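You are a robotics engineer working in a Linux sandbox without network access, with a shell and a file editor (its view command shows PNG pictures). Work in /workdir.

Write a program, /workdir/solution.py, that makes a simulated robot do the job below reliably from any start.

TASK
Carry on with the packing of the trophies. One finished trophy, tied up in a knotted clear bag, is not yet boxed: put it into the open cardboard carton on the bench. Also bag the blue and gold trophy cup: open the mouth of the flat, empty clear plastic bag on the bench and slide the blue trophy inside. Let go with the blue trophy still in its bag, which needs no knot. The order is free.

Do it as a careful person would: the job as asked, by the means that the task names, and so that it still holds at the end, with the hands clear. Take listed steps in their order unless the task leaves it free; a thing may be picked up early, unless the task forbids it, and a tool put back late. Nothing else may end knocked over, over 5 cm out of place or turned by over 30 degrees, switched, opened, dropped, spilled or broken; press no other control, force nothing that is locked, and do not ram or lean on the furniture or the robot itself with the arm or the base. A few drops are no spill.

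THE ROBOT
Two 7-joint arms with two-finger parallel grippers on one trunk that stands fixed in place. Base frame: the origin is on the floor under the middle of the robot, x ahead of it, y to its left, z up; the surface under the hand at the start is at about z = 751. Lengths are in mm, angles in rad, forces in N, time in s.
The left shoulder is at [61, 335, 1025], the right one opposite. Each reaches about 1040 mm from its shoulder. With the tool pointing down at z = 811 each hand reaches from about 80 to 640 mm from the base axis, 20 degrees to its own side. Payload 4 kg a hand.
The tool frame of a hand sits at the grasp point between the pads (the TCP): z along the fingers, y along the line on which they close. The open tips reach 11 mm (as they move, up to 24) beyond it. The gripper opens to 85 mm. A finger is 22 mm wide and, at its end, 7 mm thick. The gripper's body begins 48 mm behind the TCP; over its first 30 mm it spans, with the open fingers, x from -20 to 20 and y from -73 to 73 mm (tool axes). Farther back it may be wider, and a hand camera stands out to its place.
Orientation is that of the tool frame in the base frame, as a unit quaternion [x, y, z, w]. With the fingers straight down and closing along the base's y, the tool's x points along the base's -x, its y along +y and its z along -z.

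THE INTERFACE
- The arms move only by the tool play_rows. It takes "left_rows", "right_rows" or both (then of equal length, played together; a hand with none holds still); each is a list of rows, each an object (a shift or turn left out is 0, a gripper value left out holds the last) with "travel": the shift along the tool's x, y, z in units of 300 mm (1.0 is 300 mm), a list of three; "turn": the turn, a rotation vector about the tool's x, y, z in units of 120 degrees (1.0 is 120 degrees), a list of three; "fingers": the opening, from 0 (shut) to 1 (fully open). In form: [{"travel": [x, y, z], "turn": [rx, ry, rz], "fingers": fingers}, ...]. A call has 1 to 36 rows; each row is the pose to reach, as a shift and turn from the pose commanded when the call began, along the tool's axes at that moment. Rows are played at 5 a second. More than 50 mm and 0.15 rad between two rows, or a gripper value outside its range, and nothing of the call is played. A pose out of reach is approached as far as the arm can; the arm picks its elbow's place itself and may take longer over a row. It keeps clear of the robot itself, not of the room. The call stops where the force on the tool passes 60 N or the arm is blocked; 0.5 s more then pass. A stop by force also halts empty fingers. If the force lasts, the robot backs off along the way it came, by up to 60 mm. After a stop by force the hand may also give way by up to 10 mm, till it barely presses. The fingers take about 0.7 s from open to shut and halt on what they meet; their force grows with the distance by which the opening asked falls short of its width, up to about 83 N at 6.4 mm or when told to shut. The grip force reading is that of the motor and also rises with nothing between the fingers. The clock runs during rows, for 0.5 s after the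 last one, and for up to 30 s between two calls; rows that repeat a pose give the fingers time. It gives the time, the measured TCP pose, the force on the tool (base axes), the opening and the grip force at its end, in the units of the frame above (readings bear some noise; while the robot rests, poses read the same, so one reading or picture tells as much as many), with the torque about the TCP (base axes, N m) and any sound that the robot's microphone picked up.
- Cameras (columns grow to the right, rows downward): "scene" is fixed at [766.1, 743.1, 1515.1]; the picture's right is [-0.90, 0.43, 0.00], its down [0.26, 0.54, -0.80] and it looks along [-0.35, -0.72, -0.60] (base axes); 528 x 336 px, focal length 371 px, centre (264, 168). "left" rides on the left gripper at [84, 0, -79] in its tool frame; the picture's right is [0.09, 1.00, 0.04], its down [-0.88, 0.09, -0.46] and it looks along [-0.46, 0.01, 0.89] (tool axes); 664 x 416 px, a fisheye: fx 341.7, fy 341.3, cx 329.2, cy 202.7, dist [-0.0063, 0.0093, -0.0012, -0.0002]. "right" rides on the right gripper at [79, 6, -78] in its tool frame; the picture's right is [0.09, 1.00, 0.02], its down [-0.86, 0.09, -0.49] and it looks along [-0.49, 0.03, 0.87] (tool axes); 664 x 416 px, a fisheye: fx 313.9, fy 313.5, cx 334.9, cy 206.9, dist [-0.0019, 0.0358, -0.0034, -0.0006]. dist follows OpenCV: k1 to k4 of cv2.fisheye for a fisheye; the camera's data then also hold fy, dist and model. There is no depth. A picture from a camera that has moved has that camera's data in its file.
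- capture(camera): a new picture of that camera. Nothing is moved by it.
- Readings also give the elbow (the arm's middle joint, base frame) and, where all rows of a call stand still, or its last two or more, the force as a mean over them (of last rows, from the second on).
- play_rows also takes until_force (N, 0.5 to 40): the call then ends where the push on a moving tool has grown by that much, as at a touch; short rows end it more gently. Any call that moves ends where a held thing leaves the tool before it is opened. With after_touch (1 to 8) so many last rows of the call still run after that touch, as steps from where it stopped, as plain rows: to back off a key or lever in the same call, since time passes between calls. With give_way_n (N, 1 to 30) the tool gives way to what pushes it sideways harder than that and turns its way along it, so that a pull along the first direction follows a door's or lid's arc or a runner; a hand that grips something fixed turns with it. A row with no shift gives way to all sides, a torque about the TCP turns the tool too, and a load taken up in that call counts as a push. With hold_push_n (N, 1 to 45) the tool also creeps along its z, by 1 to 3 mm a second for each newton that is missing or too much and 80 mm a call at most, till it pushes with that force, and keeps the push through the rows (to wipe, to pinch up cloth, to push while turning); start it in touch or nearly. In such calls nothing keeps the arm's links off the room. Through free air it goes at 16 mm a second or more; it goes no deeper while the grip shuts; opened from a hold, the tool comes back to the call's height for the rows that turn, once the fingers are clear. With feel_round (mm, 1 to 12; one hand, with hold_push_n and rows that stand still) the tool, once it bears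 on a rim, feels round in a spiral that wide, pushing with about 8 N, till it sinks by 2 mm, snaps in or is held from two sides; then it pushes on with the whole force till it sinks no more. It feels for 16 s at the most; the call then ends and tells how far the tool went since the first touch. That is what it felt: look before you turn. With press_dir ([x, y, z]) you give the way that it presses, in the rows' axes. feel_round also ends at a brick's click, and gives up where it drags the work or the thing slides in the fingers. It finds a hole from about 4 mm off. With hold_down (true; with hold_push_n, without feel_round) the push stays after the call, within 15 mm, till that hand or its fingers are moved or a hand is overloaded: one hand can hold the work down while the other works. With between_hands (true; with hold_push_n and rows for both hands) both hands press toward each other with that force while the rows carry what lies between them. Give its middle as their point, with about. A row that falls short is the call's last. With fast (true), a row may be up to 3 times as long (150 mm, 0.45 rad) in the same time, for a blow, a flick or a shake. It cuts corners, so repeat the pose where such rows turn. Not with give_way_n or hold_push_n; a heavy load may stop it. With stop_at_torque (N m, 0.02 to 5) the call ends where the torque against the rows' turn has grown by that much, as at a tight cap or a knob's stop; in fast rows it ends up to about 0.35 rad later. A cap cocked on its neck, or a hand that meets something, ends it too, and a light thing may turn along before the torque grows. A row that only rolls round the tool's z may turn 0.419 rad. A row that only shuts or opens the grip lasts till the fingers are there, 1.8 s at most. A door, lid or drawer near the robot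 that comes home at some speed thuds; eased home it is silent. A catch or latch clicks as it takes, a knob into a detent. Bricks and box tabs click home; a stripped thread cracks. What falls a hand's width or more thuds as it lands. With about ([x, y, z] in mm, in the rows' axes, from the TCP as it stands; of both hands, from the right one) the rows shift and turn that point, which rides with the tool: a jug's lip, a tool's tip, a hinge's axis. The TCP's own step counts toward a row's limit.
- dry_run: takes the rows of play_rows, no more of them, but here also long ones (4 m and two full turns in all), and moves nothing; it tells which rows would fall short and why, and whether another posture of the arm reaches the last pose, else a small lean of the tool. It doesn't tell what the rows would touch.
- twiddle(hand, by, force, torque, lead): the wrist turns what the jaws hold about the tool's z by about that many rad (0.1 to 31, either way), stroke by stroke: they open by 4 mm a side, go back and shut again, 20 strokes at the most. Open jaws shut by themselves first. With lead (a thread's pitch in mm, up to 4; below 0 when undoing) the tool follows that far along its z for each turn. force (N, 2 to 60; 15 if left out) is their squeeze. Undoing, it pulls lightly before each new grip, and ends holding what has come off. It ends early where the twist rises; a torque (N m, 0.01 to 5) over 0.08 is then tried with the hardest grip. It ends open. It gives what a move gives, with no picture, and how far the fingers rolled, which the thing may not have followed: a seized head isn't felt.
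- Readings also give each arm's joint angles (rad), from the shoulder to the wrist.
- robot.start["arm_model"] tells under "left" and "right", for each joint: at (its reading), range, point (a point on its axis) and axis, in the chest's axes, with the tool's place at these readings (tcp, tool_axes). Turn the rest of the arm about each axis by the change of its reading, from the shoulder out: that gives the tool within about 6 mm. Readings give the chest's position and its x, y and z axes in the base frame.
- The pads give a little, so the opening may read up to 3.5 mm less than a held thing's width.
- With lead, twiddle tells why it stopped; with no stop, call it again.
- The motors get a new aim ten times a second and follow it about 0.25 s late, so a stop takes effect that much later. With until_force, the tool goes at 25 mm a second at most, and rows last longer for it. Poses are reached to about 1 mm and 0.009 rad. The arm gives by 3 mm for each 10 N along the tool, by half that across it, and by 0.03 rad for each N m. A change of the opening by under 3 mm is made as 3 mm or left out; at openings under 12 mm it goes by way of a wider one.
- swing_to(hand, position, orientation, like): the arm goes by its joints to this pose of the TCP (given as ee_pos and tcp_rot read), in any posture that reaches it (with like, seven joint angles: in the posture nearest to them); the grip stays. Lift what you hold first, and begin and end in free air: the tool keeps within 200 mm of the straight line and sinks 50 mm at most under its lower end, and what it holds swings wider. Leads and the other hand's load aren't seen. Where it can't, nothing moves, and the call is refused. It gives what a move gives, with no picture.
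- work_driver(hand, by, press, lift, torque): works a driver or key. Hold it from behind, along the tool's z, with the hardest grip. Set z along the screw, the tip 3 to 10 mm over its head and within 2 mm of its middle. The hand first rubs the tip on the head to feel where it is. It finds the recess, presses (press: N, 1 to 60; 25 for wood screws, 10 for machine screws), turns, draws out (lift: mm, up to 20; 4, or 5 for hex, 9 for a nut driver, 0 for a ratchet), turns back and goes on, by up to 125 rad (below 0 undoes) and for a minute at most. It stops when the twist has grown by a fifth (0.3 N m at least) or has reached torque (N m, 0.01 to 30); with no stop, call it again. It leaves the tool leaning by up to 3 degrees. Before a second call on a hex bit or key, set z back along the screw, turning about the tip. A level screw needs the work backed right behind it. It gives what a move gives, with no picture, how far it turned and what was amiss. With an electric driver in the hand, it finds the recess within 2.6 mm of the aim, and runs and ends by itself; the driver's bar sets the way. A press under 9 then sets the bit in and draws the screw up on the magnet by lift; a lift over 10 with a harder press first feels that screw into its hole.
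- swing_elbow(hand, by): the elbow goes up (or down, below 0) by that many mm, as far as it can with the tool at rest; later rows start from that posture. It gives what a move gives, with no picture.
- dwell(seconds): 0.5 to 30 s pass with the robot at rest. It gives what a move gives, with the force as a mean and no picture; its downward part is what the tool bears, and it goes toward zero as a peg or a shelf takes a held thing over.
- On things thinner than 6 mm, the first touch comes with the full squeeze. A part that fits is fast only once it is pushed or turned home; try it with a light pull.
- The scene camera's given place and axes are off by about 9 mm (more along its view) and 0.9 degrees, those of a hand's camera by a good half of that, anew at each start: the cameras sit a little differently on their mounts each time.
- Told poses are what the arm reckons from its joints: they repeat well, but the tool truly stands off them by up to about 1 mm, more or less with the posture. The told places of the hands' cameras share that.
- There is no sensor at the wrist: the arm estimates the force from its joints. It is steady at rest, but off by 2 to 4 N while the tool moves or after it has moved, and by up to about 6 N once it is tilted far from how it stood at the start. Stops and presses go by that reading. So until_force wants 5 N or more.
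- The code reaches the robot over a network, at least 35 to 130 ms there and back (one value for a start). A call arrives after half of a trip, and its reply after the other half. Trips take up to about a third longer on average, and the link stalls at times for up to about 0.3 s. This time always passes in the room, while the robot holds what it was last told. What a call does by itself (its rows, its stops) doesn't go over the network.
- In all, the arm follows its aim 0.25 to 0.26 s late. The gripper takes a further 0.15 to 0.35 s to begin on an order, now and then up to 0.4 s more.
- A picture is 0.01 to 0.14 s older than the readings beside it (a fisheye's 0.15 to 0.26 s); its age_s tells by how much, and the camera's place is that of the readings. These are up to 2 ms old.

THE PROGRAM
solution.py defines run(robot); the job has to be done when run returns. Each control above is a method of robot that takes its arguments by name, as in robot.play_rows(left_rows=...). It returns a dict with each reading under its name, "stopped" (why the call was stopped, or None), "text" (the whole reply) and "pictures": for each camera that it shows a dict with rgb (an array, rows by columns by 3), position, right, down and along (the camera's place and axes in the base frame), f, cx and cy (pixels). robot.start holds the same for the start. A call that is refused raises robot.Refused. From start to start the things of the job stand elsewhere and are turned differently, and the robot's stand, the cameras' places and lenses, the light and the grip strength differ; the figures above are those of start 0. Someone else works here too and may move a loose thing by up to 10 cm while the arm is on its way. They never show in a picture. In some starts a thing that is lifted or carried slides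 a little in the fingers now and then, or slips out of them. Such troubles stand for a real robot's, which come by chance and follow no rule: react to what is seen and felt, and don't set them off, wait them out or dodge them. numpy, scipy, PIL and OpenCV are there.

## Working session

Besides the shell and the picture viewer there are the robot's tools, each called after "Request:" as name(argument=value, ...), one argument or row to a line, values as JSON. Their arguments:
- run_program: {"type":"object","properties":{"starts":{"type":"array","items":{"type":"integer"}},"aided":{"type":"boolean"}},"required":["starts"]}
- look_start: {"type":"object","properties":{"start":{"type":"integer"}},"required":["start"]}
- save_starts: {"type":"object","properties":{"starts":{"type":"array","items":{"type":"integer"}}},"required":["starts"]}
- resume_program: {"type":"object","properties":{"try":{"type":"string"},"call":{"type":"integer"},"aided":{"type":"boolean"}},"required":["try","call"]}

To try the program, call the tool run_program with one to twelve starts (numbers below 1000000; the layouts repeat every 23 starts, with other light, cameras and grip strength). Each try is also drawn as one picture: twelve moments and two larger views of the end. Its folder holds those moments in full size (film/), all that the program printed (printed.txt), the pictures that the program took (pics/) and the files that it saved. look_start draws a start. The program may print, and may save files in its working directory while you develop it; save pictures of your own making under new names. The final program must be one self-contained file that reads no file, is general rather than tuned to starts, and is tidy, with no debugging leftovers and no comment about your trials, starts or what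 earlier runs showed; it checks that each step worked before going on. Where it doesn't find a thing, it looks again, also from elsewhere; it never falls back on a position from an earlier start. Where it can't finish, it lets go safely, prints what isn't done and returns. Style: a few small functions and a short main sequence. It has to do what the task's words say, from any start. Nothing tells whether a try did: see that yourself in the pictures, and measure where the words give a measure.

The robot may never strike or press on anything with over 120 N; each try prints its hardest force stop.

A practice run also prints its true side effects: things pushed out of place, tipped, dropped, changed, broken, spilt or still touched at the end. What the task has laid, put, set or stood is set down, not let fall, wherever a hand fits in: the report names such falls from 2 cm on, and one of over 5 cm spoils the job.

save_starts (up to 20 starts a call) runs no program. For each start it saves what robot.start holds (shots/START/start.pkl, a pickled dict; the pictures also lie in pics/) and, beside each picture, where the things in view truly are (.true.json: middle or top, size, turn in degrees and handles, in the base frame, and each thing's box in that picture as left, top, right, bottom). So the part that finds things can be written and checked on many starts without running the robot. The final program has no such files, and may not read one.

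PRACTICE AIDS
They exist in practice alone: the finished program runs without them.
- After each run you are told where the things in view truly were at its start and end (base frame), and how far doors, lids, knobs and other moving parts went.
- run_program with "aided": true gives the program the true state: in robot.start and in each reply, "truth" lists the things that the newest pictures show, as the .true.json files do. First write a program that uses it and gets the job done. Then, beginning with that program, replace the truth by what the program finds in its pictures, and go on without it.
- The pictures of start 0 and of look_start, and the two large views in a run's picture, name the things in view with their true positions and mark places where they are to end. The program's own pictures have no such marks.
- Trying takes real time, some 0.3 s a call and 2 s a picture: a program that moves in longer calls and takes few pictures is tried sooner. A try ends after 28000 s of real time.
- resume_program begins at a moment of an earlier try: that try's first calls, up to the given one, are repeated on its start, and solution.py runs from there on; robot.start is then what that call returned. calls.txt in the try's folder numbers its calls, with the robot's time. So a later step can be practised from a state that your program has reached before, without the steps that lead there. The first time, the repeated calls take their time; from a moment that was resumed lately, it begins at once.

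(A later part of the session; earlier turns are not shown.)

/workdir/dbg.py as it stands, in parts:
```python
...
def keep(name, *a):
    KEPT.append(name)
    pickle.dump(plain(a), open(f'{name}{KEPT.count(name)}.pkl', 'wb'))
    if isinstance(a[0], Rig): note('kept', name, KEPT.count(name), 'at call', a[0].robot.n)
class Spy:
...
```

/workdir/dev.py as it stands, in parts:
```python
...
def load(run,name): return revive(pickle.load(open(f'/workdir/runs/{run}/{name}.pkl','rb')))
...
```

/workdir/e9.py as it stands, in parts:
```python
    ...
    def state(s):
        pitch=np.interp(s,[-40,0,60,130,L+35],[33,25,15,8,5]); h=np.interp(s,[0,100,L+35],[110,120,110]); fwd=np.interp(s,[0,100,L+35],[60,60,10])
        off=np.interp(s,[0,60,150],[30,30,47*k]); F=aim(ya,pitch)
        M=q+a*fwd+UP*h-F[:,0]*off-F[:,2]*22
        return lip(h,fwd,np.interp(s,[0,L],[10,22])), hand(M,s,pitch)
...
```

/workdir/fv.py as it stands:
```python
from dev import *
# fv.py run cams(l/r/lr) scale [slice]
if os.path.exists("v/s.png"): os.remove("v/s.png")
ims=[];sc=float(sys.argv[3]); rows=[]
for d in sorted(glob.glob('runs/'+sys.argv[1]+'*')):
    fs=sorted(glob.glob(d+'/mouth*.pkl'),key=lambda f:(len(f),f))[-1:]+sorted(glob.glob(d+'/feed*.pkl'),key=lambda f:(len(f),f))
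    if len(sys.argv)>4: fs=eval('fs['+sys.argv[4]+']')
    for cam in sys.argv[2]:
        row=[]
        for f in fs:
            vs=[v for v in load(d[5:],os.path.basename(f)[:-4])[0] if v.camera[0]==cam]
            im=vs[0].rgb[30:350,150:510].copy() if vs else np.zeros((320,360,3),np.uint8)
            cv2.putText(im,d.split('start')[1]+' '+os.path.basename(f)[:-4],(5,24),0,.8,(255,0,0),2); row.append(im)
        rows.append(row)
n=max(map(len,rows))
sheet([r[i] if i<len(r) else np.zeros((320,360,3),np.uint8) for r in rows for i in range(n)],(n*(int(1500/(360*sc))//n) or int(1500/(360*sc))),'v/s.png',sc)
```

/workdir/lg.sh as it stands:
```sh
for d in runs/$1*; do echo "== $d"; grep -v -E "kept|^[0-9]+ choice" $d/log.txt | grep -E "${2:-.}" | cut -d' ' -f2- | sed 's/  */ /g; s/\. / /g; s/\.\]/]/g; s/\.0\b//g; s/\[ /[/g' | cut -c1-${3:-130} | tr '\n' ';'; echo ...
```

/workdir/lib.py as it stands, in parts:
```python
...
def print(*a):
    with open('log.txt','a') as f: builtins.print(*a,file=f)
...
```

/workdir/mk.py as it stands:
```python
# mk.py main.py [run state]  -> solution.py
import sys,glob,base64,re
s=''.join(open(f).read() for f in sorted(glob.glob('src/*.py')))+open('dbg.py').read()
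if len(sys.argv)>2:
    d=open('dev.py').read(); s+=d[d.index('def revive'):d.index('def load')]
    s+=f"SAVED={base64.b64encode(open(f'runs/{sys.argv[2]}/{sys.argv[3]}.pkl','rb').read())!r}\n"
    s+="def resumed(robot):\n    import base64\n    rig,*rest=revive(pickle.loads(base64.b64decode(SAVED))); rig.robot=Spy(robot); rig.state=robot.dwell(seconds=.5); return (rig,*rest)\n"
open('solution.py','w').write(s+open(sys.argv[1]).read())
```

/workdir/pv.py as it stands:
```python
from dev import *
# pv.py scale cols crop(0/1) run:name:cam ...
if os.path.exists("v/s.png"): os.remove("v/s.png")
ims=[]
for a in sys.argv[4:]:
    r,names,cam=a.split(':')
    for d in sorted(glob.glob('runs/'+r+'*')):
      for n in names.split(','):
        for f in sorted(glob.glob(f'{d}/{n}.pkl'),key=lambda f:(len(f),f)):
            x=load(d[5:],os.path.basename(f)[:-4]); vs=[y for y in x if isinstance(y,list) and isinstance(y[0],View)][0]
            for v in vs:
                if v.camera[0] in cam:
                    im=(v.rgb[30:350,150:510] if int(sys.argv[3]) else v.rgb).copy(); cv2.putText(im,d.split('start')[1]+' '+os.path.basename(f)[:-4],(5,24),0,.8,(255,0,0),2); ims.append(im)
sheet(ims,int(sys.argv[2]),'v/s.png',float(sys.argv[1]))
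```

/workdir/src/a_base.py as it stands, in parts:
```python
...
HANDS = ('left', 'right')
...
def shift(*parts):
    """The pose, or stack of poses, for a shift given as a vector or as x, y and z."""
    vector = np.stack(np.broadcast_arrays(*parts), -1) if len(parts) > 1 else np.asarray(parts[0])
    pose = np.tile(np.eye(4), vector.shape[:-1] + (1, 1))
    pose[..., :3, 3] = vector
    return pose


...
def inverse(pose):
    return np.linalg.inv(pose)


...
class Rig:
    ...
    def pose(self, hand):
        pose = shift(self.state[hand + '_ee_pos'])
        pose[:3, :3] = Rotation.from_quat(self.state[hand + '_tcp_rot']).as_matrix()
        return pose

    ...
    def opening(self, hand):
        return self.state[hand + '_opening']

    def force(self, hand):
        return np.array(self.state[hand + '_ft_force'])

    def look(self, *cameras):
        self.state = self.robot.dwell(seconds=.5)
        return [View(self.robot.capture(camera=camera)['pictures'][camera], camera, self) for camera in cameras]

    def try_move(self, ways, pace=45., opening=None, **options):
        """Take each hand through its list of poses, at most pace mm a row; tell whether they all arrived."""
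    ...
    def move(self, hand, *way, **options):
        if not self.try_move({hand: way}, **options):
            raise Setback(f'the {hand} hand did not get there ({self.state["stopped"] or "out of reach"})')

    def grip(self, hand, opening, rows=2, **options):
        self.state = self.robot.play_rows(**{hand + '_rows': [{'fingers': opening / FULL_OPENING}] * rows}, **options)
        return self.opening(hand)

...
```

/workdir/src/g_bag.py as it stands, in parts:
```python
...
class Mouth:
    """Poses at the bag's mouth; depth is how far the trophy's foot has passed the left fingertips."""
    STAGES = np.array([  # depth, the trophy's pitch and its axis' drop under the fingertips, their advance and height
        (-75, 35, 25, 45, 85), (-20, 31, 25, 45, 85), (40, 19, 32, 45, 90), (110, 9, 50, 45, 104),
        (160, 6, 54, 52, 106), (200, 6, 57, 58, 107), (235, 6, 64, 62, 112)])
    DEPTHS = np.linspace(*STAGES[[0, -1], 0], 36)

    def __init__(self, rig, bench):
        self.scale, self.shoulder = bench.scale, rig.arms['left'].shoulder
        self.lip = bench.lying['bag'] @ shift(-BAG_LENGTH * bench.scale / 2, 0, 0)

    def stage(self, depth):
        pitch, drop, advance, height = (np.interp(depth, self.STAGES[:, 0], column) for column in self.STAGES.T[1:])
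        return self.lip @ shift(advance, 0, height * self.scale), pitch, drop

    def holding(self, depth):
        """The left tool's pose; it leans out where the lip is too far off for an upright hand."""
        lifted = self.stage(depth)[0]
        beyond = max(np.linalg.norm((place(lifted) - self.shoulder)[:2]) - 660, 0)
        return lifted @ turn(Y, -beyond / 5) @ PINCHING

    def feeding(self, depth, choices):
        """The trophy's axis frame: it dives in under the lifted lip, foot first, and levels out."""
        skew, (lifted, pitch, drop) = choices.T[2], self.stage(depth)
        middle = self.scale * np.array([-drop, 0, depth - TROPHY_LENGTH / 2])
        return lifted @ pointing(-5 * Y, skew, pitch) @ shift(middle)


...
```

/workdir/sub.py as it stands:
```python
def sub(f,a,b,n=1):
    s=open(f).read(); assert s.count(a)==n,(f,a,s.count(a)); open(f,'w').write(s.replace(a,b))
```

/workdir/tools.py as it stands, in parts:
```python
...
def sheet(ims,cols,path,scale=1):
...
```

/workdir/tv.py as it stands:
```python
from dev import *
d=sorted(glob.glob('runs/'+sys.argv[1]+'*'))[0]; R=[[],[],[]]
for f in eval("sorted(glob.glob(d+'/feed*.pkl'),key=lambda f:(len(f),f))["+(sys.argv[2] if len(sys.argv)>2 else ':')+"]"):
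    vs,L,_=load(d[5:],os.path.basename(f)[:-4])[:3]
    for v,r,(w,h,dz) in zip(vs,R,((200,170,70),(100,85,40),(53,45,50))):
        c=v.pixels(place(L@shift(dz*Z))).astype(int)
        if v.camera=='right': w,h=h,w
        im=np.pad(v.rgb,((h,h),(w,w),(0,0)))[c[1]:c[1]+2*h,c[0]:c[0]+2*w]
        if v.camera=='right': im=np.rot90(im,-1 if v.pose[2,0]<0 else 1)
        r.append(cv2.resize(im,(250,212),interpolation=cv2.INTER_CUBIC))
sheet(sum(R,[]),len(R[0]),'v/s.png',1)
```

```bash
cd /workdir && for s in 23 41 42 27 43; do bash lg.sh 070_start$s "feed|pinch|mouth|SETBACK|in hand|STOP|close|grip" 60; grep choice runs/070_start$s/log.txt | tail -1 | sed 's/\. / /g; s/  */ /g' | cut -c1-30; done; for s in 25 26 28 30 31 40 44; do bash lg.sh 070_start$s "pinch|mouth|SETBACK|in hand|close" 60 | tail -1; done; python fv.py "070_start[24][312]" lr .5
```

```text
== runs/070_start23
pinch 35 [23 -2] 1.6 1.6 3.8;close trophy 0.49 8;in hand [6.1 0.4 3.8 0.5 -2.9] 0.24 foot [[-5 -1 4]];feed -31 True (1.6, [0, -1, 0]) (3.6, [-5, 0, -0]);feed 22 True (1.6, [-0, -1, -1]) (3.6, [-5, 2, 0]);feed 76 True (1.6, [0, -0, -0]) (3.6, [-6, -0, -1]);feed 129 True (1.6, [0, 0, 0]) (3.6, [-5, -0, -1]);STOP call 91 play_rows row 6 (left hand): the held thing lef;feed 182 False (0.7, [0, 0, -0]) (3.6, [-6, 0, -0]);SETBACK the trophy did not slide into the bag 180.5;
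296 choice [ 1 -14 1 80 -11 11
== runs/070_start41
pinch 34 [23 -5] 1.2 1.2 96;close trophy 0.3 15;in hand [5.1 -0.3 1.1 -0 -1.3] 0.34 foot [[0 -0 1]];feed -31 True (1.2, [1, 0, 1]) (5.9, [1, 0, -0]);feed 22 True (1.2, [-0, 1, 0]) (5.9, [2, -1, 0]);feed 76 True (1.2, [-1, -0, 0]) (5.9, [2, -0, 0]);feed 129 True (1.2, [-1, -0, 1]) (5.9, [2, 0, 0]);STOP call 85 play_rows row 6 (right hand): the force on the ;feed 182 False (1.2, [1, -1, 0]) (5.9, [2, 0, 2]);SETBACK the trophy did not slide into the bag 166.4;
242 choice [ -1 -7 -0 76 -12 1
== runs/070_start42
pinch 40 [24 -6] 1.6 1.3 0.6;close trophy 0.51 6;in hand [6.1 1.4 -3.3 -0.2 -1.4] 0.24 foot [[-0 2 -3]];feed -31 True (1.3, [-0, 0, 0]) (6.7, [2, -1, -3]);feed 22 True (1.3, [-1, 0, -1]) (6.7, [2, 0, -1]);feed 76 True (0, [2, -1, -1]) (6.7, [1, 1, -3]);SETBACK the trophy did not slide into the bag 189.8;
331 choice [ 1 -35 -8 38 2 -4 
== runs/070_start27
pinch 38 [24 -4] 1.6 1.6 5.4;close trophy 0.5 18;in hand [3.6 0.6 -4.3 0.1 -0.9] 0.33 foot [[-0 0 -4]];feed -31 True (1.6, [-1, -1, -2]) (3.6, [-4, 1, -2]);feed 22 True (1.6, [-1, -2, -2]) (3.6, [-2, -0, -3]);feed 76 True (1.6, [-1, -1, -2]) (3.6, [-3, 1, -4]);feed 129 True (1.6, [-1, -1, -1]) (3.6, [-4, -0, -3]);feed 182 True (1.6, [-1, -2, -1]) (3.6, [-3, 0, -4]);feed 235 True (1.6, [0, -2, -0]) (3.6, [-4, -2, -5]);SETBACK the left hand did not get there (out of reach) 183.1;
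239 choice [ 1 20 6 5 2 -9 3 -
== runs/070_start43
pinch 35 [21 -4] 1.5 1.5 20;close trophy 0.35 29;close trophy 0.31 8;in hand [0.7 0.3 3.7 -0.6 -1.2] 0.24 foot [[-4 3 4]];feed -31 True (1.5, [-2, 1, -0]) (3.5, [-0, 1, -0]);feed 22 True (1.5, [-3, 2, -2]) (3.5, [1, 2, -0]);feed 76 True (1.5, [-3, 0, -1]) (3.5, [2, 1, -1]);feed 129 True (1.5, [-3, -1, 0]) (3.5, [2, 1, -0]);feed 182 True (1.5, [-2, -1, -3]) (4, [1, 4, 3]);feed 235 True (1.5, [-4, 1, -0]) (4, [2, 3, -0]);
434 choice [ 1 -21 -4 -8 -14 -
pinch 39 [25 -5] 1.1 1.1 15.8;close trophy 0.48 10;in hand [5.9 0.8 1 -0.2 -0.3] 0.28 foot [[5 2 1]];
pinch 39 [25 -5] 1.2 1.2 23.4;close trophy 0.27 5;in hand [5.1 1.4 -2.7 -0.2 -0.3] 0.25 foot [[4 2 -3]];
pinch 38 [24 -5] 0.8 0.8 43.7;close trophy 0.24 5;in hand [7.7 0.7 -1.1 -0.3 -0.2] 0.22 foot [[7 2 -1]];
pinch 40 [25 -6] 1.6 1.6 25;close trophy 0.36 7;in hand [6 0.3 -0.6 -0.2 -1 ] 0.28 foot [[2 1 -1]];
pinch 40 [26 -4] 0.9 0.9 96.8;close trophy 0.43 10;in hand [-0.2 0.1 -1 0.8 2.6] 0.2 foot [[11 -3 -1]];
pinch 35 [22 -5] 1.2 1.2 92.8;close trophy 0.31 6;in hand [5 1.1 0.6 -1.1 -0.8] 0.3 foot [[2 5 0]];
pinch 40 [25 -5] 1.3 1.3 4.7;close trophy 0.48 9;in hand [8.2 1.2 1.8 -0.7 -1.1] 0.23 foot [[3 4 2]];
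```

View /workdir/v/s.png

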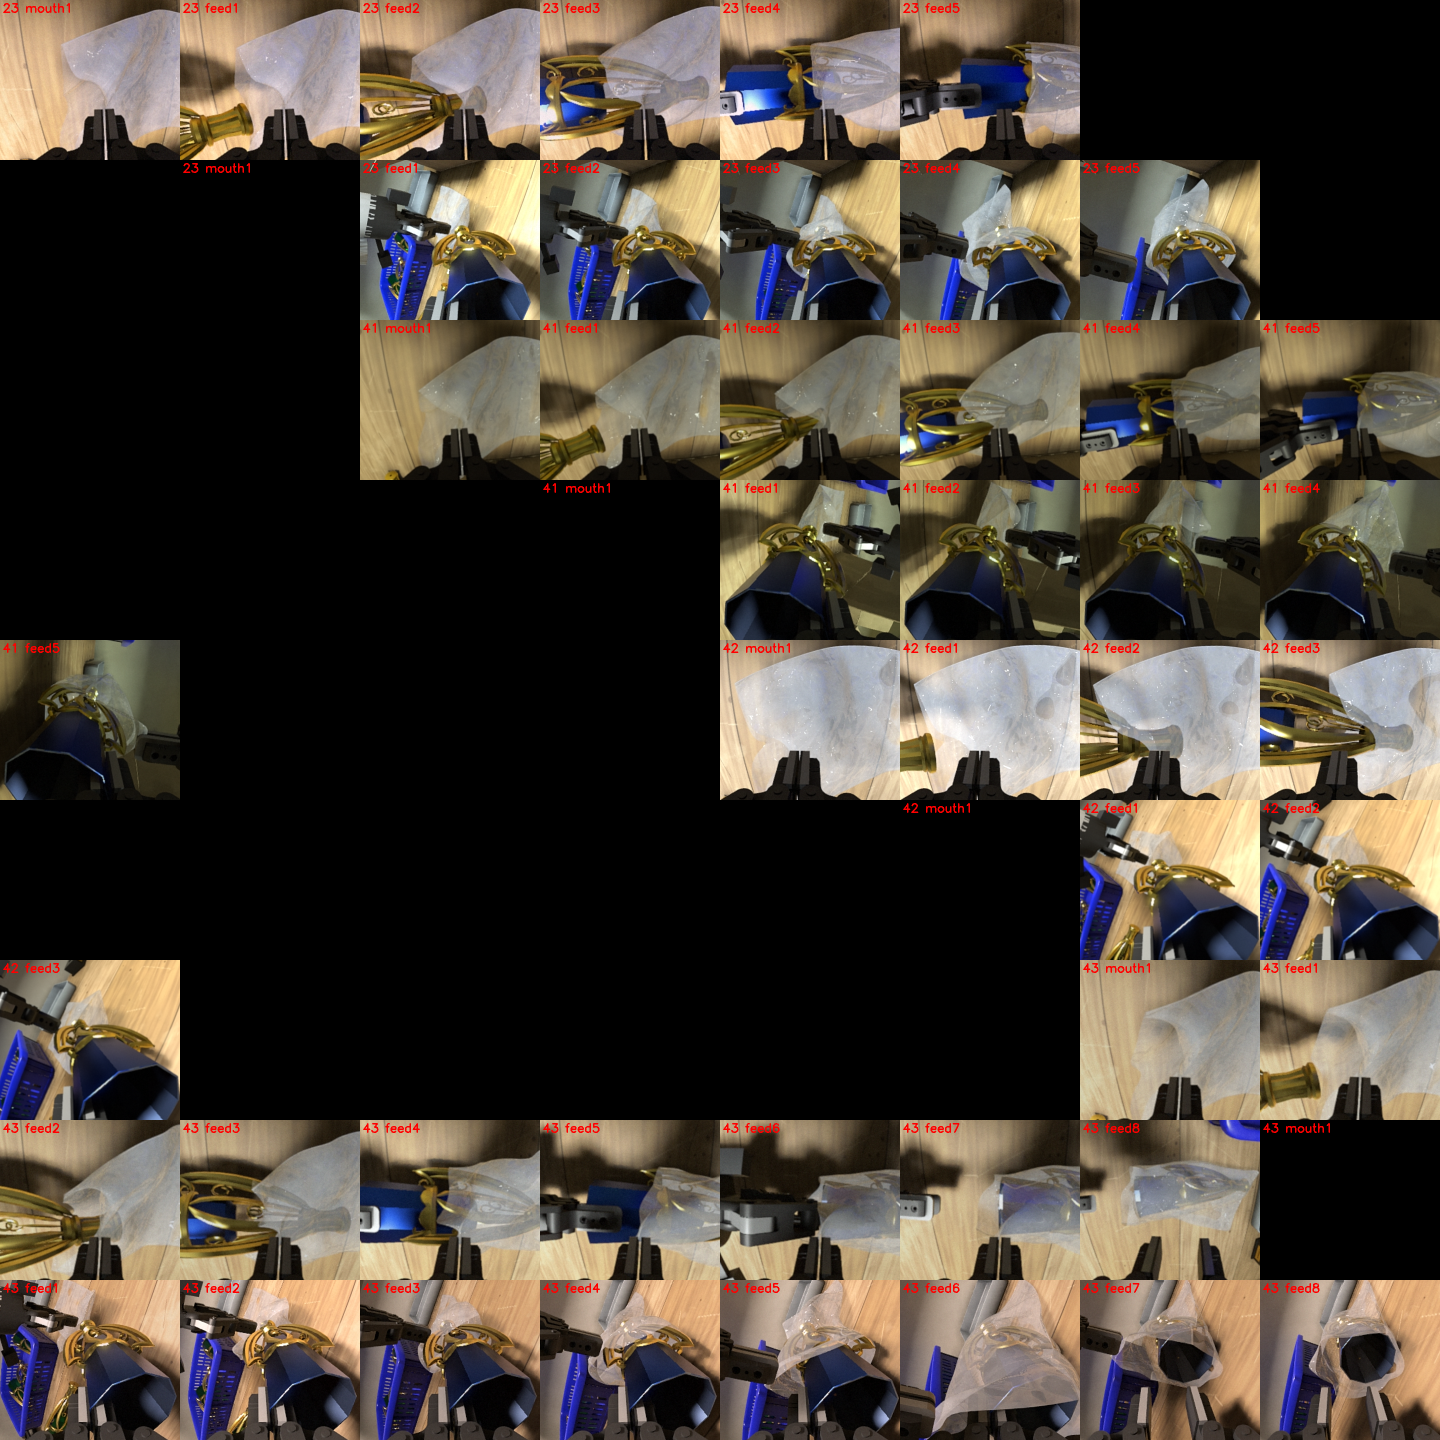

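```bash
cd /workdir && cat > t42.py <<'E'
from dev import *
import re
for d in sorted(glob.glob('runs/068_*')+glob.glob('runs/070_*')):
    out=[re.findall(r'pinch \d+ \[.*\] (.*)',open(d+'/log.txt').read())[-1]]
    for n in ('ready1','fed1'):
        if os.path.exists(f'{d}/{n}.pkl'):
            s=pickle.load(open(f'{d}/{n}.pkl','rb'))[0][1]['state']; out.append((s['left_opening'],s['left_finger_force'],s['right_finger_force']))
    print(d[5:],*out)
E
python t42.py; sed -n 48,62p runs/070_start42/calls.txt | cut -c1-200; grep kept runs/070_start{23,41,42}/log.txt
```

```text
068_start24 0.8 0.8 19.7 (0.8, 19.2, 52.9) (0.8, 19.6, 52.7)
068_start27 1.6 1.6 20.5
068_start29 0.8 0.8 30.3 (0.8, 30.4, 54.5)
068_start30 1.6 1.3 5.2
068_start33 1.4 1.4 24.7 (1.4, 24.3, 26.0) (1.4, 24.5, 25.5)
068_start34 1.2 1.2 92.4 (1.2, 91.5, 89.3) (1.2, 91.5, 89.2)
068_start36 1.4 1.4 49.7 (1.4, 50.2, 45.8) (1.4, 50.0, 45.2)
068_start37 1.7 1.7 33.4 (1.7, 33.5, 30.2) (1.7, 32.8, 29.8)
068_start38 0.7 0.7 46.4 (0.7, 46.6, 41.5)
068_start39 1.3 1.3 10.1 (1.3, 10.5, 71.1) (0.8, 9.6, 70.8)
070_start23 1.6 1.6 3.8 (1.6, 3.2, 59.4)
070_start25 1.1 1.1 15.8 (1.1, 16.2, 59.6) (1.1, 16.4, 59.6)
070_start26 1.2 1.2 23.4 (0.8, 23.1, 95.1) (0.8, 22.7, 96.1)
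070_start27 1.6 1.6 5.4 (1.6, 4.9, 17.0) (1.6, 4.4, 16.9)
070_start28 0.8 0.8 43.7 (0.8, 43.5, 42.5) (0.8, 44.0, 42.3)
070_start30 1.6 1.6 25.0 (1.6, 25.0, 23.2) (1.6, 25.0, 23.2)
070_start31 0.9 0.9 96.8 (0.9, 96.5, 95.6) (0.9, 96.5, 95.8)
070_start40 1.2 1.2 92.8 (1.2, 93.1, 91.1) (1.2, 92.9, 91.1)
070_start41 1.2 1.2 96.0 (1.2, 95.9, 93.8)
070_start42 1.6 1.3 0.6 (1.3, 0.3, 89.1)
070_start43 1.5 1.5 20.0 (1.5, 20.7, 19.8) (1.5, 20.1, 20.6)
070_start44 1.3 1.3 4.7 (1.3, 5.2, 21.2) (1.3, 5.0, 21.0)
48 141.2 s swing_to
49 143.3 s swing_to
50 145.5 s swing_to
51 147.7 s swing_to
52 150.5 s swing_to
53 153.2 s swing_to
54 154.3 s dwell
55 154.4 s capture
56 155.8 s play_rows
57 156.9 s dwell
58 157.0 s capture
59 159.9 s play_rows
60 161.9 s play_rows
61 167.9 s play_rows
62 170.5 s play_rows
runs/070_start23/log.txt:116 kept state 1 at call 30
runs/070_start23/log.txt:673 kept ready 1 at call 74
runs/070_start41/log.txt:111 kept state 1 at call 26
runs/070_start41/log.txt:511 kept ready 1 at call 68
runs/070_start42/log.txt:120 kept state 1 at call 27
runs/070_start42/log.txt:679 kept ready 1 at call 69
```

```bash
cd /workdir && sed -n 28,47p runs/070_start42/calls.txt | tr '\n' ';'; echo;  sed -n 31,50p runs/070_start23/calls.txt | tr '\n' ';'; cat > e44.py <<'E'

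def run(robot):
    rig,bench,choice,mouth=resumed(robot)
    for o in 0,.5,0,1.5,0,2.9,0,3.5,0:
        t=rig.state['time']; rig.grip('left',o,1); print(o,rig.opening('left'),rig.state['left_finger_force'],round(rig.state['time']-t,1),end='; ')
E
python mk.py e44.py 070_start42 ready1
```

```text
28 75.4 s play_rows;29 78.1 s swing_to;30 80.7 s swing_to;31 83.4 s swing_to;32 86.0 s swing_to;33 88.7 s swing_to;34 91.3 s swing_to;35 93.9 s swing_to;36 95.0 s dwell;37 95.1 s capture;38 97.1 s play_rows;39 97.8 s play_rows;40 99.2 s play_rows;41 105.2 s play_rows;42 106.4 s play_rows;43 108.3 s play_rows;44 109.4 s dwell;45 109.5 s capture;46 134.3 s play_rows;47 138.4 s swing_to;
31 70.1 s play_rows;32 72.7 s swing_to;33 75.4 s swing_to;34 78.1 s swing_to;35 80.7 s swing_to;36 83.4 s swing_to;37 86.0 s swing_to;38 88.6 s swing_to;39 89.7 s dwell;40 89.8 s capture;41 91.8 s play_rows;42 92.6 s play_rows;43 94.0 s play_rows;44 99.9 s play_rows;45 101.1 s play_rows;46 102.9 s play_rows;47 104.0 s dwell;48 104.0 s capture;49 113.8 s play_rows;50 117.7 s swing_to;
```

Request:
resume_program(
  try="070_start42",
  call=69,
)

```text
start 42: the program ran to its end; ended at 205 s after 10 calls; force stops 0; side effects: stock cup is still touched; stock cup lies mostly off the cloth; picture: runs/071_start42/film.png
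truly, at the start (base frame, mm): knotted trophy pack middle [324.0, 377.0, 876.0], turned 16.0 degrees; packing carton middle [703.0, -475.0, 930.0], turned 115.0 degrees; trophy cup middle [377.0, -211.0, 886.0], turned 89.0 degrees; clear plastic bag middle [657.0, 82.0, 852.0]; packing carton right flap middle [626.0, -309.0, 1089.0], turned to 104.0 degrees (shut 0.0, open 110.0); packing carton rear flap middle [552.0, -545.0, 1096.0], turned to 96.0 degrees (shut 0.0, open 110.0)
truly, at the end (base frame, mm): knotted trophy pack middle [324.0, 377.0, 876.0], turned 16.0 degrees; packing carton middle [703.0, -475.0, 930.0], turned 115.0 degrees; trophy cup middle [333.0, 109.0, 1051.0], turned -7.0 degrees; clear plastic bag middle [623.0, 80.0, 854.0]; trophy cup middle [549.0, 405.0, 886.0], turned -100.0 degrees; trophy cup middle [840.0, 279.0, 895.0], turned -162.0 degrees; packing carton right flap middle [626.0, -309.0, 1089.0], turned to 104.0 degrees (shut 0.0, open 110.0)
truly, parts that move: packing carton right flap turns from 0 (shut) to 110 (open) degrees: 104 at the start, 104 to 104 on the way, 104 at the end; packing carton rear flap turns from 0 (shut) to 110 (open) degrees: 96 at the start, 96 to 96 on the way, 96 at the end; packing carton left flap turns from 0 (shut) to 125 (open) degrees: 125.1 at the start, 125.1 to 125.1 on the way, 125.1 at the end
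0 1.3 0.4 0.8; 0.5 1.3 0.2 5.5; 0 1.3 0.7 5.6; 1.5 1.3 0.6 5.6; 0 1.3 0.7 5.5; 2.9 2.9 0.1 1.3; 0 0.0 71.3 1.3; 3.5 3.8 0.1 1.2; 0 0.0 71.5 1.2;
```

```bash
cd /workdir && cat > e44.py <<'E'

def run(robot):
    rig,bench=resumed(robot)
    def p(t): print(t,rig.opening('left'),rig.state['left_finger_force'],round(rig.pose('left')[2,3]-bench.height,1),rig.force('left')[2],round(rig.state['time'],1),end='; ')
    p('start')
    rig.move('left',shift(4*Z)@rig.pose('left')); p('up')
    rig.grip('left',rig.opening('left')+3,1); p('open')
    rig.grip('left',0,1); p('shut')
    mouth=Mouth(rig,bench)
    rig.try_move({'left':[shift(30*Z)@rig.pose('left'),mouth.holding(-75)]},pace=12); p('lift')
    keep('mouth',rig.look('left'))
E
python mk.py e44.py 070_start42 state1
```

```text
(no output)
```

Request:
resume_program(
  try="070_start42",
  call=41,
)

```text
start 42: the program ran to its end; ended at 114 s after 7 calls; force stops 0; side effects: bag is still touched; stock cup lies mostly off the cloth; picture: runs/072_start42/film.png
truly, at the start (base frame, mm): knotted trophy pack middle [324.0, 377.0, 876.0], turned 16.0 degrees; packing carton middle [703.0, -475.0, 930.0], turned 115.0 degrees; trophy cup middle [377.0, -211.0, 886.0], turned 89.0 degrees; clear plastic bag middle [657.0, 82.0, 852.0]; packing carton right flap middle [626.0, -309.0, 1089.0], turned to 104.0 degrees (shut 0.0, open 110.0); packing carton rear flap middle [552.0, -545.0, 1096.0], turned to 96.0 degrees (shut 0.0, open 110.0)
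truly, at the end (base frame, mm): knotted trophy pack middle [324.0, 377.0, 876.0], turned 16.0 degrees; packing carton middle [703.0, -475.0, 930.0], turned 115.0 degrees; trophy cup middle [377.0, -211.0, 886.0], turned 89.0 degrees; clear plastic bag middle [630.0, 80.0, 872.0]; packing carton rear flap middle [552.0, -545.0, 1096.0], turned to 96.0 degrees (shut 0.0, open 110.0); trophy cup middle [549.0, 405.0, 886.0], turned -100.0 degrees; trophy cup middle [840.0, 279.0, 895.0], turned -162.0 degrees; packing carton right flap middle [626.0, -309.0, 1089.0], turned to 104.0 degrees (shut 0.0, open 110.0)
truly, parts that move: packing carton right flap turns from 0 (shut) to 110 (open) degrees: 104 at the start, 104 to 104 on the way, 104 at the end; packing carton rear flap turns from 0 (shut) to 110 (open) degrees: 96 at the start, 96 to 96 on the way, 96 at the end
start 1.6 1.4 24.6 8.9 106.3; up 1.3 1.8 24.7 3.8 107.0; open 4.8 0.1 24.9 -0.6 108.7; shut 0.3 90.1 24.9 -1.1 110.1; lift 0.3 89.8 117.8 -1.7 112.6;
```

```bash
cd /workdir && python - <<'E'
from sub import sub
sub('mk.py',"rig.robot=Spy(robot);","rig.robot=Spy(robot); [vars(m).setdefault('shoulder',rig.arms['left'].shoulder) for m in rest if isinstance(m,Mouth)];")
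E
cat > e45.py <<'E'

def run(robot):
    rig,bench,choice,mouth=resumed(robot); grip=inverse(rig.held['right'])
    for depths in np.array_split(mouth.DEPTHS, 6)[:4]+[[d] for d in (145,160,175,190,205,220,235)]:
        ok=rig.try_move({'left': [mouth.holding(d) for d in depths],'right': [mouth.feeding(d, choice) @ grip for d in depths]}, pace=20, until_force=16)
        if depths[-1]>100:
            keep('feed',rig.look('left','right','scene'),rig.pose('left'),rig.pose('right'))
            print(round(depths[-1]),ok,rig.opening('left'),*[rig.force(h).round().astype(int).tolist() for h in HANDS],end='; ')
E
python mk.py e45.py 070_start41 ready1
```

```text
(no output)
```

Request:
resume_program(
  try="070_start41",
  call=68,
)

```text
start 41: the program ran to its end; ended at 178 s after 44 calls; force stops 0; side effects: stock cup is still touched; bag is still touched; picture: runs/073_start41/film.png
truly, at the start (base frame, mm): knotted trophy pack middle [396.0, 216.0, 764.0], turned -1.0 degrees; packing carton middle [626.0, -322.0, 811.0], turned -8.0 degrees; trophy cup middle [399.0, -290.0, 773.0], turned 104.0 degrees; clear plastic bag middle [664.0, -54.0, 743.0]; packing carton left flap middle [444.0, -296.0, 941.0], turned to 125.0 degrees (shut 0.0, open 125.0); packing carton rear flap middle [647.0, -178.0, 957.0], turned to 96.0 degrees (shut 0.0, open 110.0)
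truly, at the end (base frame, mm): knotted trophy pack middle [396.0, 216.0, 764.0], turned -1.0 degrees; packing carton middle [626.0, -322.0, 811.0], turned -8.0 degrees; trophy cup middle [675.0, -65.0, 782.0], turned 3.0 degrees; clear plastic bag middle [667.0, -77.0, 778.0]; packing carton rear flap middle [647.0, -178.0, 957.0], turned to 96.0 degrees (shut 0.0, open 110.0); packing carton left flap middle [444.0, -296.0, 941.0], turned to 125.0 degrees (shut 0.0, open 125.0); trophy cup middle [594.0, 235.0, 773.0], turned -86.0 degrees; trophy cup middle [837.0, 106.0, 781.0], turned 156.0 degrees; weighing tray middle [923.0, -123.0, 760.0], turned -5.0 degrees; packing carton right flap middle [784.0, -346.0, 951.0], turned to 104.0 degrees (shut 0.0, open 110.0); trophy base middle [868.0, -295.0, 763.0], turned -123.0 degrees; shallow crate middle [851.0, 222.0, 793.0], turned -5.0 degrees; trophy cup middle [853.0, 221.0, 780.0], turned -15.0 degrees; trophy lid middle [954.0, 96.0, 785.0], turned 156.0 degrees
truly, parts that move: packing carton left flap turns from 0 (shut) to 125 (open) degrees: 125 at the start, 125 to 125 on the way, 125 at the end; packing carton rear flap turns from 0 (shut) to 110 (open) degrees: 96 at the start, 96 to 96 on the way, 96 at the end; packing carton near flap turns from 0 (shut) to 140 (open) degrees: 140.1 at the start, 140.1 to 140.1 on the way, 140.1 at the end; packing carton right flap turns from 0 (shut) to 110 (open) degrees: 104 at the start, 104 to 104 on the way, 104 at the end
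129 True 1.2 [0, 0, 1] [1, 0, 1]; 145 True 1.2 [-1, -1, 2] [1, 1, 1]; 160 True 1.2 [0, -1, -2] [0, 2, 4]; 175 True 1.2 [1, -2, -2] [0, 3, 5]; 190 True 1.2 [0, -1, 1] [2, 1, 0]; 205 True 1.2 [-1, -1, 1] [3, 1, 0]; 220 True 1.2 [-2, -1, 1] [3, 1, 0]; 235 True 1.2 [0, 2, 2] [2, 0, 1];
```

```bash
cd /workdir && python tv.py 073 1:
```

```text
(no output)
```

View /workdir/v/s.png

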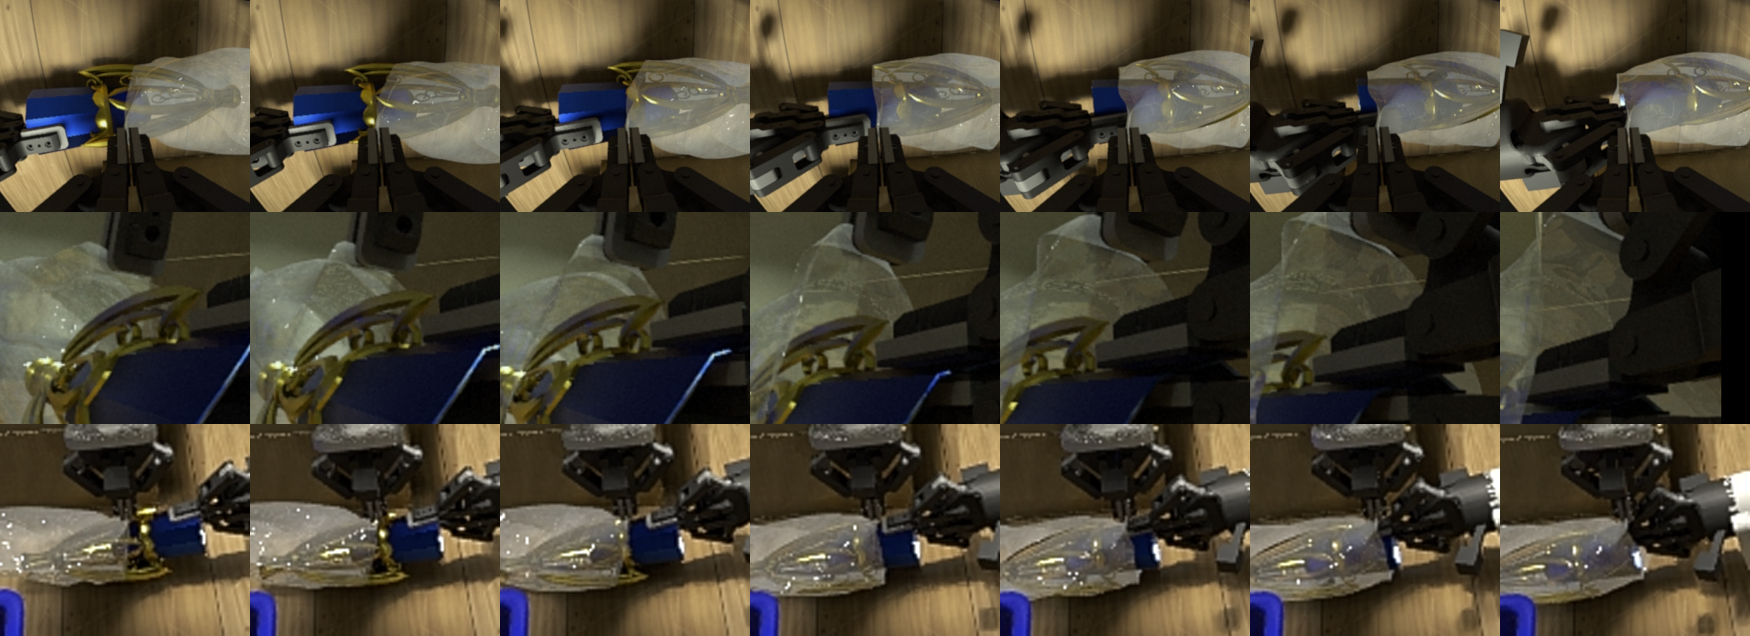

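```bash
cd /workdir && python mk.py e45.py 068_start29 ready1
```

```text
(no output)
```

Request:
resume_program(
  try="068_start29",
  call=74,
)

```text
start 29: the program ran to its end; ended at 196 s after 44 calls; force stops 0; side effects: stock cup is still touched; bag is still touched; picture: runs/074_start29/film.png
truly, at the start (base frame, mm): knotted trophy pack middle [393.0, 397.0, 855.0], turned 5.0 degrees; packing carton middle [859.0, -574.0, 907.0], turned -41.0 degrees; trophy cup middle [400.0, -184.0, 864.0], turned 89.0 degrees; clear plastic bag middle [714.0, 103.0, 831.0]
truly, at the end (base frame, mm): knotted trophy pack middle [393.0, 397.0, 855.0], turned 5.0 degrees; packing carton middle [859.0, -574.0, 907.0], turned -41.0 degrees; trophy cup middle [723.0, 95.0, 871.0], turned -61.0 degrees; clear plastic bag middle [714.0, 80.0, 868.0]; trophy cup middle [610.0, 418.0, 864.0], turned -81.0 degrees; trophy cup middle [893.0, 294.0, 873.0], turned -162.0 degrees; weighing tray middle [1009.0, 48.0, 851.0], turned -1.0 degrees; shallow crate middle [898.0, 426.0, 886.0], turned -1.0 degrees; trophy cup middle [901.0, 426.0, 873.0], turned -10.0 degrees
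129 True 0.8 [-1, 2, 1] [-1, 3, -1]; 145 True 0.8 [-2, -1, 2] [-2, 3, -1]; 160 True 0.8 [0, 0, -1] [-3, 3, -2]; 175 True 0.8 [0, 0, -2] [-3, 2, 0]; 190 True 0.8 [4, 0, -6] [-6, 2, 5]; 205 True 0.8 [0, -1, 1] [-2, 2, -1]; 220 True 0.8 [-2, 2, 3] [-2, 2, -2]; 235 True 0.8 [-1, 0, 0] [-2, 2, -1];
```

```bash
cd /workdir && python tv.py 074 :6
```

```text
(no output)
```

View /workdir/v/s.png

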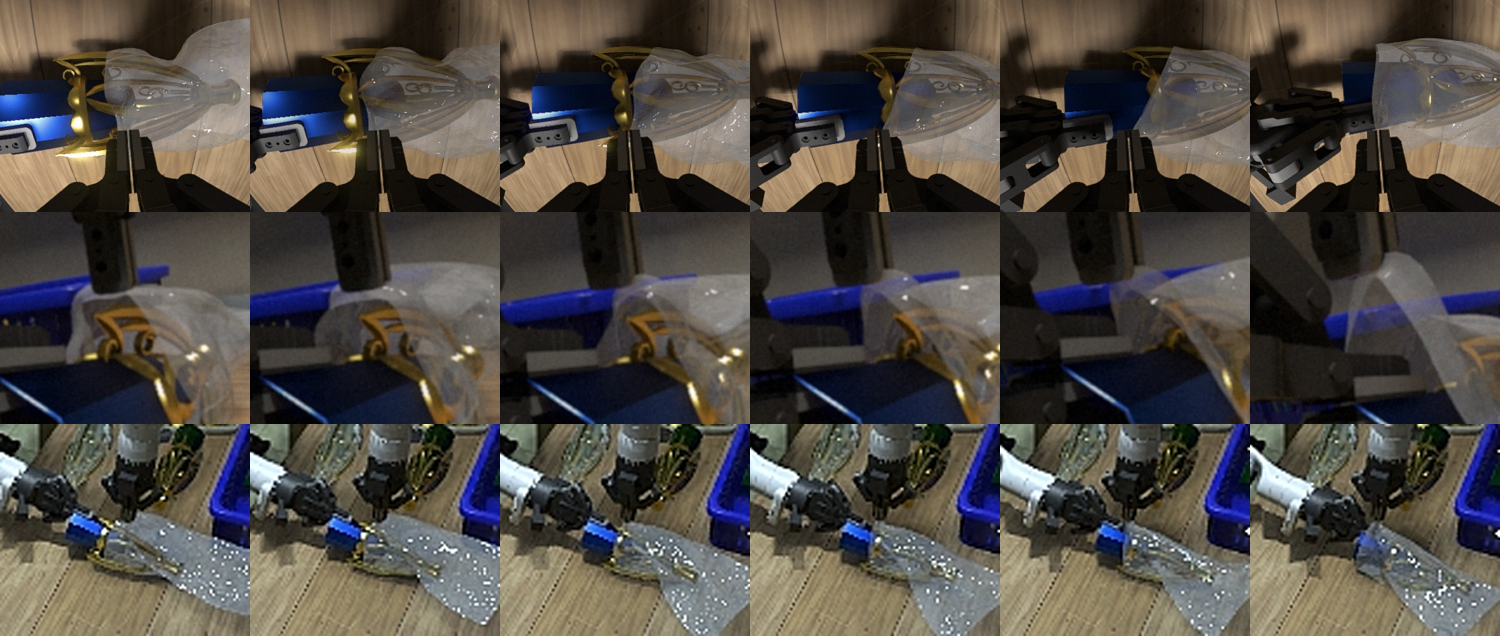

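```bash
cd /workdir && python - <<'E'
import pickle,glob
print([(s['left_opening'],s['left_finger_force']) for s in [pickle.load(open(f,'rb'))[0][1]['state'] for f in sorted(glob.glob('runs/070*/state1.pkl'))]])
E
cat > t43.py <<'E'
from dev import *
ims=[]
for d in sys.argv[2:]:
  for d in sorted(glob.glob('runs/'+d)):
    f=d+'/'+sys.argv[1]+'.pkl'
    if not os.path.exists(f): continue
    l,r=load(d[5:],sys.argv[1])[0][:2]
    b=np.rot90(r.rgb[60:400,190:530],-1 if r.pose[2,0]<0 else 1)
    im=np.vstack([l.rgb[110:330,170:510],b]).copy(); cv2.putText(im,d.split('start')[1],(5,24),0,.9,(255,0,0),2); ims.append(im)
sheet(ims,8,'v/s.png',.55)
E
python t43.py feed6 068_start37 068_start3[689] "070*" 068_start2[49]
```

```text
[(0.0, 49.0), (0.0, 45.9), (0.0, 71.5), (0.0, 17.2), (0.0, 35.4), (0.0, 19.6), (0.0, 67.0), (0.0, 73.8), (0.0, 75.8), (0.0, 71.7), (0.0, 19.7), (0.0, 18.8)]
```

View /workdir/v/s.png

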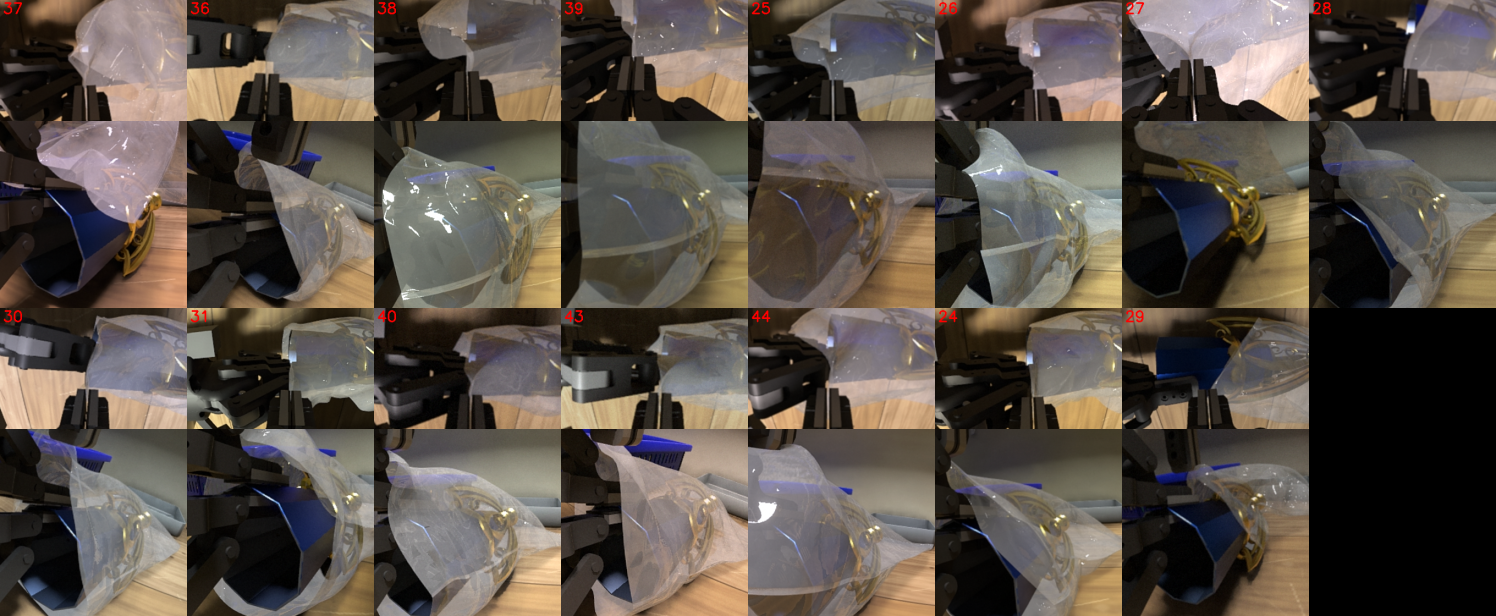

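```bash
cd /workdir && python pv.py .8 6 1 070_start27:mouth1,feed1,feed2:l 070_start27:turning1,held1,feed1:r 068_start37:mouth1,feed1,feed2:l 068_start37:turning1,held1,feed1:r 070_start25:mouth1,feed1,feed2:l 070_start25:turning1,held1,feed1:r; grep kept runs/070_start27/log.txt
```

```text
84 kept state 1 at call 26
599 kept ready 1 at call 70
835 kept fed 1 at call 94
```

View /workdir/v/s.png

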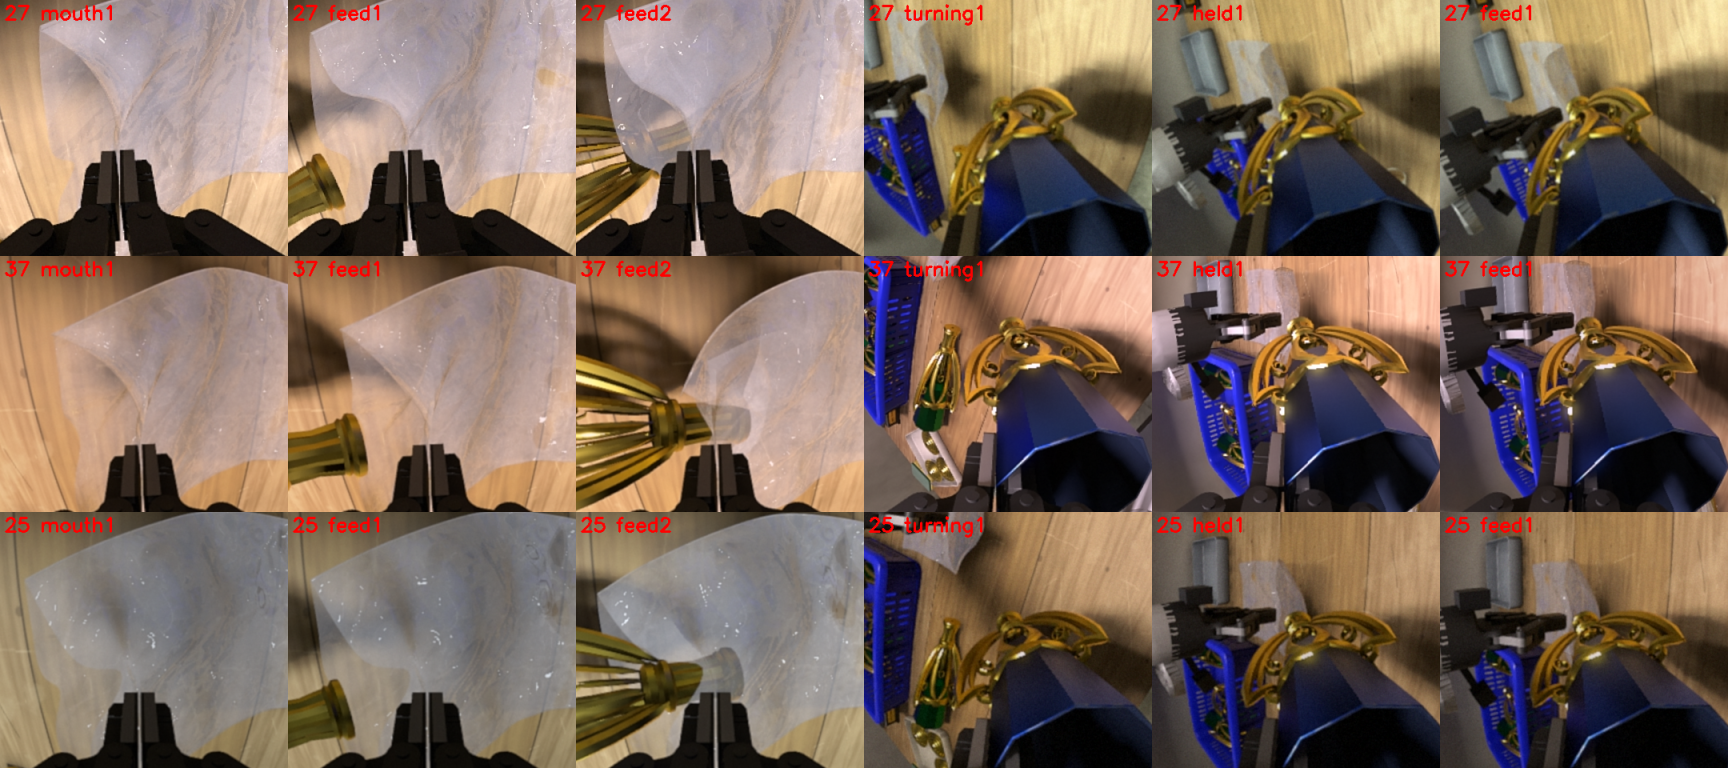

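```bash
cd /workdir && python - <<'E'
from sub import sub
g='src/g_bag.py'
sub(g,"(-75, 35, 25, 45, 85), (-20, 31, 25, 45, 85), (40, 19, 32, 45, 90), (110, 9, 50, 45, 104),\n        (160","(-75, 43, -6, 45, 85), (-25, 43, 13, 45, 85), (-5, 38, 25, 45, 85), (40, 21, 32, 45, 90),\n        (110, 9, 50, 45, 104), (160")
E
cat > e45.py <<'E'

def run(robot):
    rig,bench,choice,mouth=resumed(robot); grip=inverse(rig.held['right'])
    for depths in [[-75,-50],[-35],[-25],[-15],[-5,5],[20,40],[80,110,130]]:
        ok=rig.try_move({'left': [mouth.holding(d) for d in depths],'right': [mouth.feeding(d, choice) @ grip for d in depths]}, pace=20, until_force=16)
        keep('feed',rig.look('left','right','scene'),rig.pose('left'),rig.pose('right'))
        print(round(depths[-1]),ok,rig.opening('left'),*[rig.force(h).round().astype(int).tolist() for h in HANDS],end='; ')
E
python mk.py e45.py 070_start27 ready1
```

```text
(no output)
```

Request:
resume_program(
  try="070_start27",
  call=70,
)

```text
start 27: the program ran to its end; ended at 173 s after 36 calls; force stops 0; side effects: bag was pushed out of place; stock cup is still touched; bag is still touched; picture: runs/075_start27/film.png
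truly, at the start (base frame, mm): knotted trophy pack middle [561.0, 432.0, 859.0], turned -3.0 degrees; packing carton middle [931.0, -489.0, 911.0], turned -113.0 degrees; trophy cup middle [509.0, -110.0, 869.0], turned 66.0 degrees; clear plastic bag middle [839.0, 147.0, 836.0]
truly, at the end (base frame, mm): knotted trophy pack middle [561.0, 432.0, 859.0], turned -3.0 degrees; packing carton middle [931.0, -489.0, 911.0], turned -113.0 degrees; trophy cup middle [716.0, 156.0, 898.0], turned -10.0 degrees; clear plastic bag middle [845.0, 139.0, 903.0]; trophy cup middle [760.0, 465.0, 869.0], turned -105.0 degrees; trophy cup middle [1030.0, 324.0, 878.0], turned 156.0 degrees; weighing tray middle [1124.0, 71.0, 855.0], turned -5.0 degrees
truly, parts that move: packing carton near flap turns from 0 (shut) to 140 (open) degrees: 140.2 at the start, 140.2 to 140.2 on the way, 140.2 at the end; packing carton right flap turns from 0 (shut) to 110 (open) degrees: 104 at the start, 104 to 104 on the way, 104 at the end; packing carton left flap turns from 0 (shut) to 125 (open) degrees: 125.1 at the start, 125.1 to 125.1 on the way, 125.1 at the end; packing carton rear flap turns from 0 (shut) to 110 (open) degrees: 96 at the start, 96 to 96 on the way, 96 at the end
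-50 False 1.6 [7, 0, -9] [-12, 0, 6]; -35 False 1.6 [0, -2, -1] [-1, 1, -1]; -25 True 1.6 [-1, -1, 0] [-2, 0, -2]; -15 True 1.6 [-2, -1, -1] [-3, 1, -2]; 5 True 1.6 [-2, -1, -1] [-3, 1, -3]; 40 True 1.6 [-2, 0, -2] [-4, 0, -4]; 130 True 1.6 [-1, -1, -1] [-3, 1, -3];
```

```bash
cd /workdir && python mk.py e45.py 068_start37 ready1
```

```text
(no output)
```

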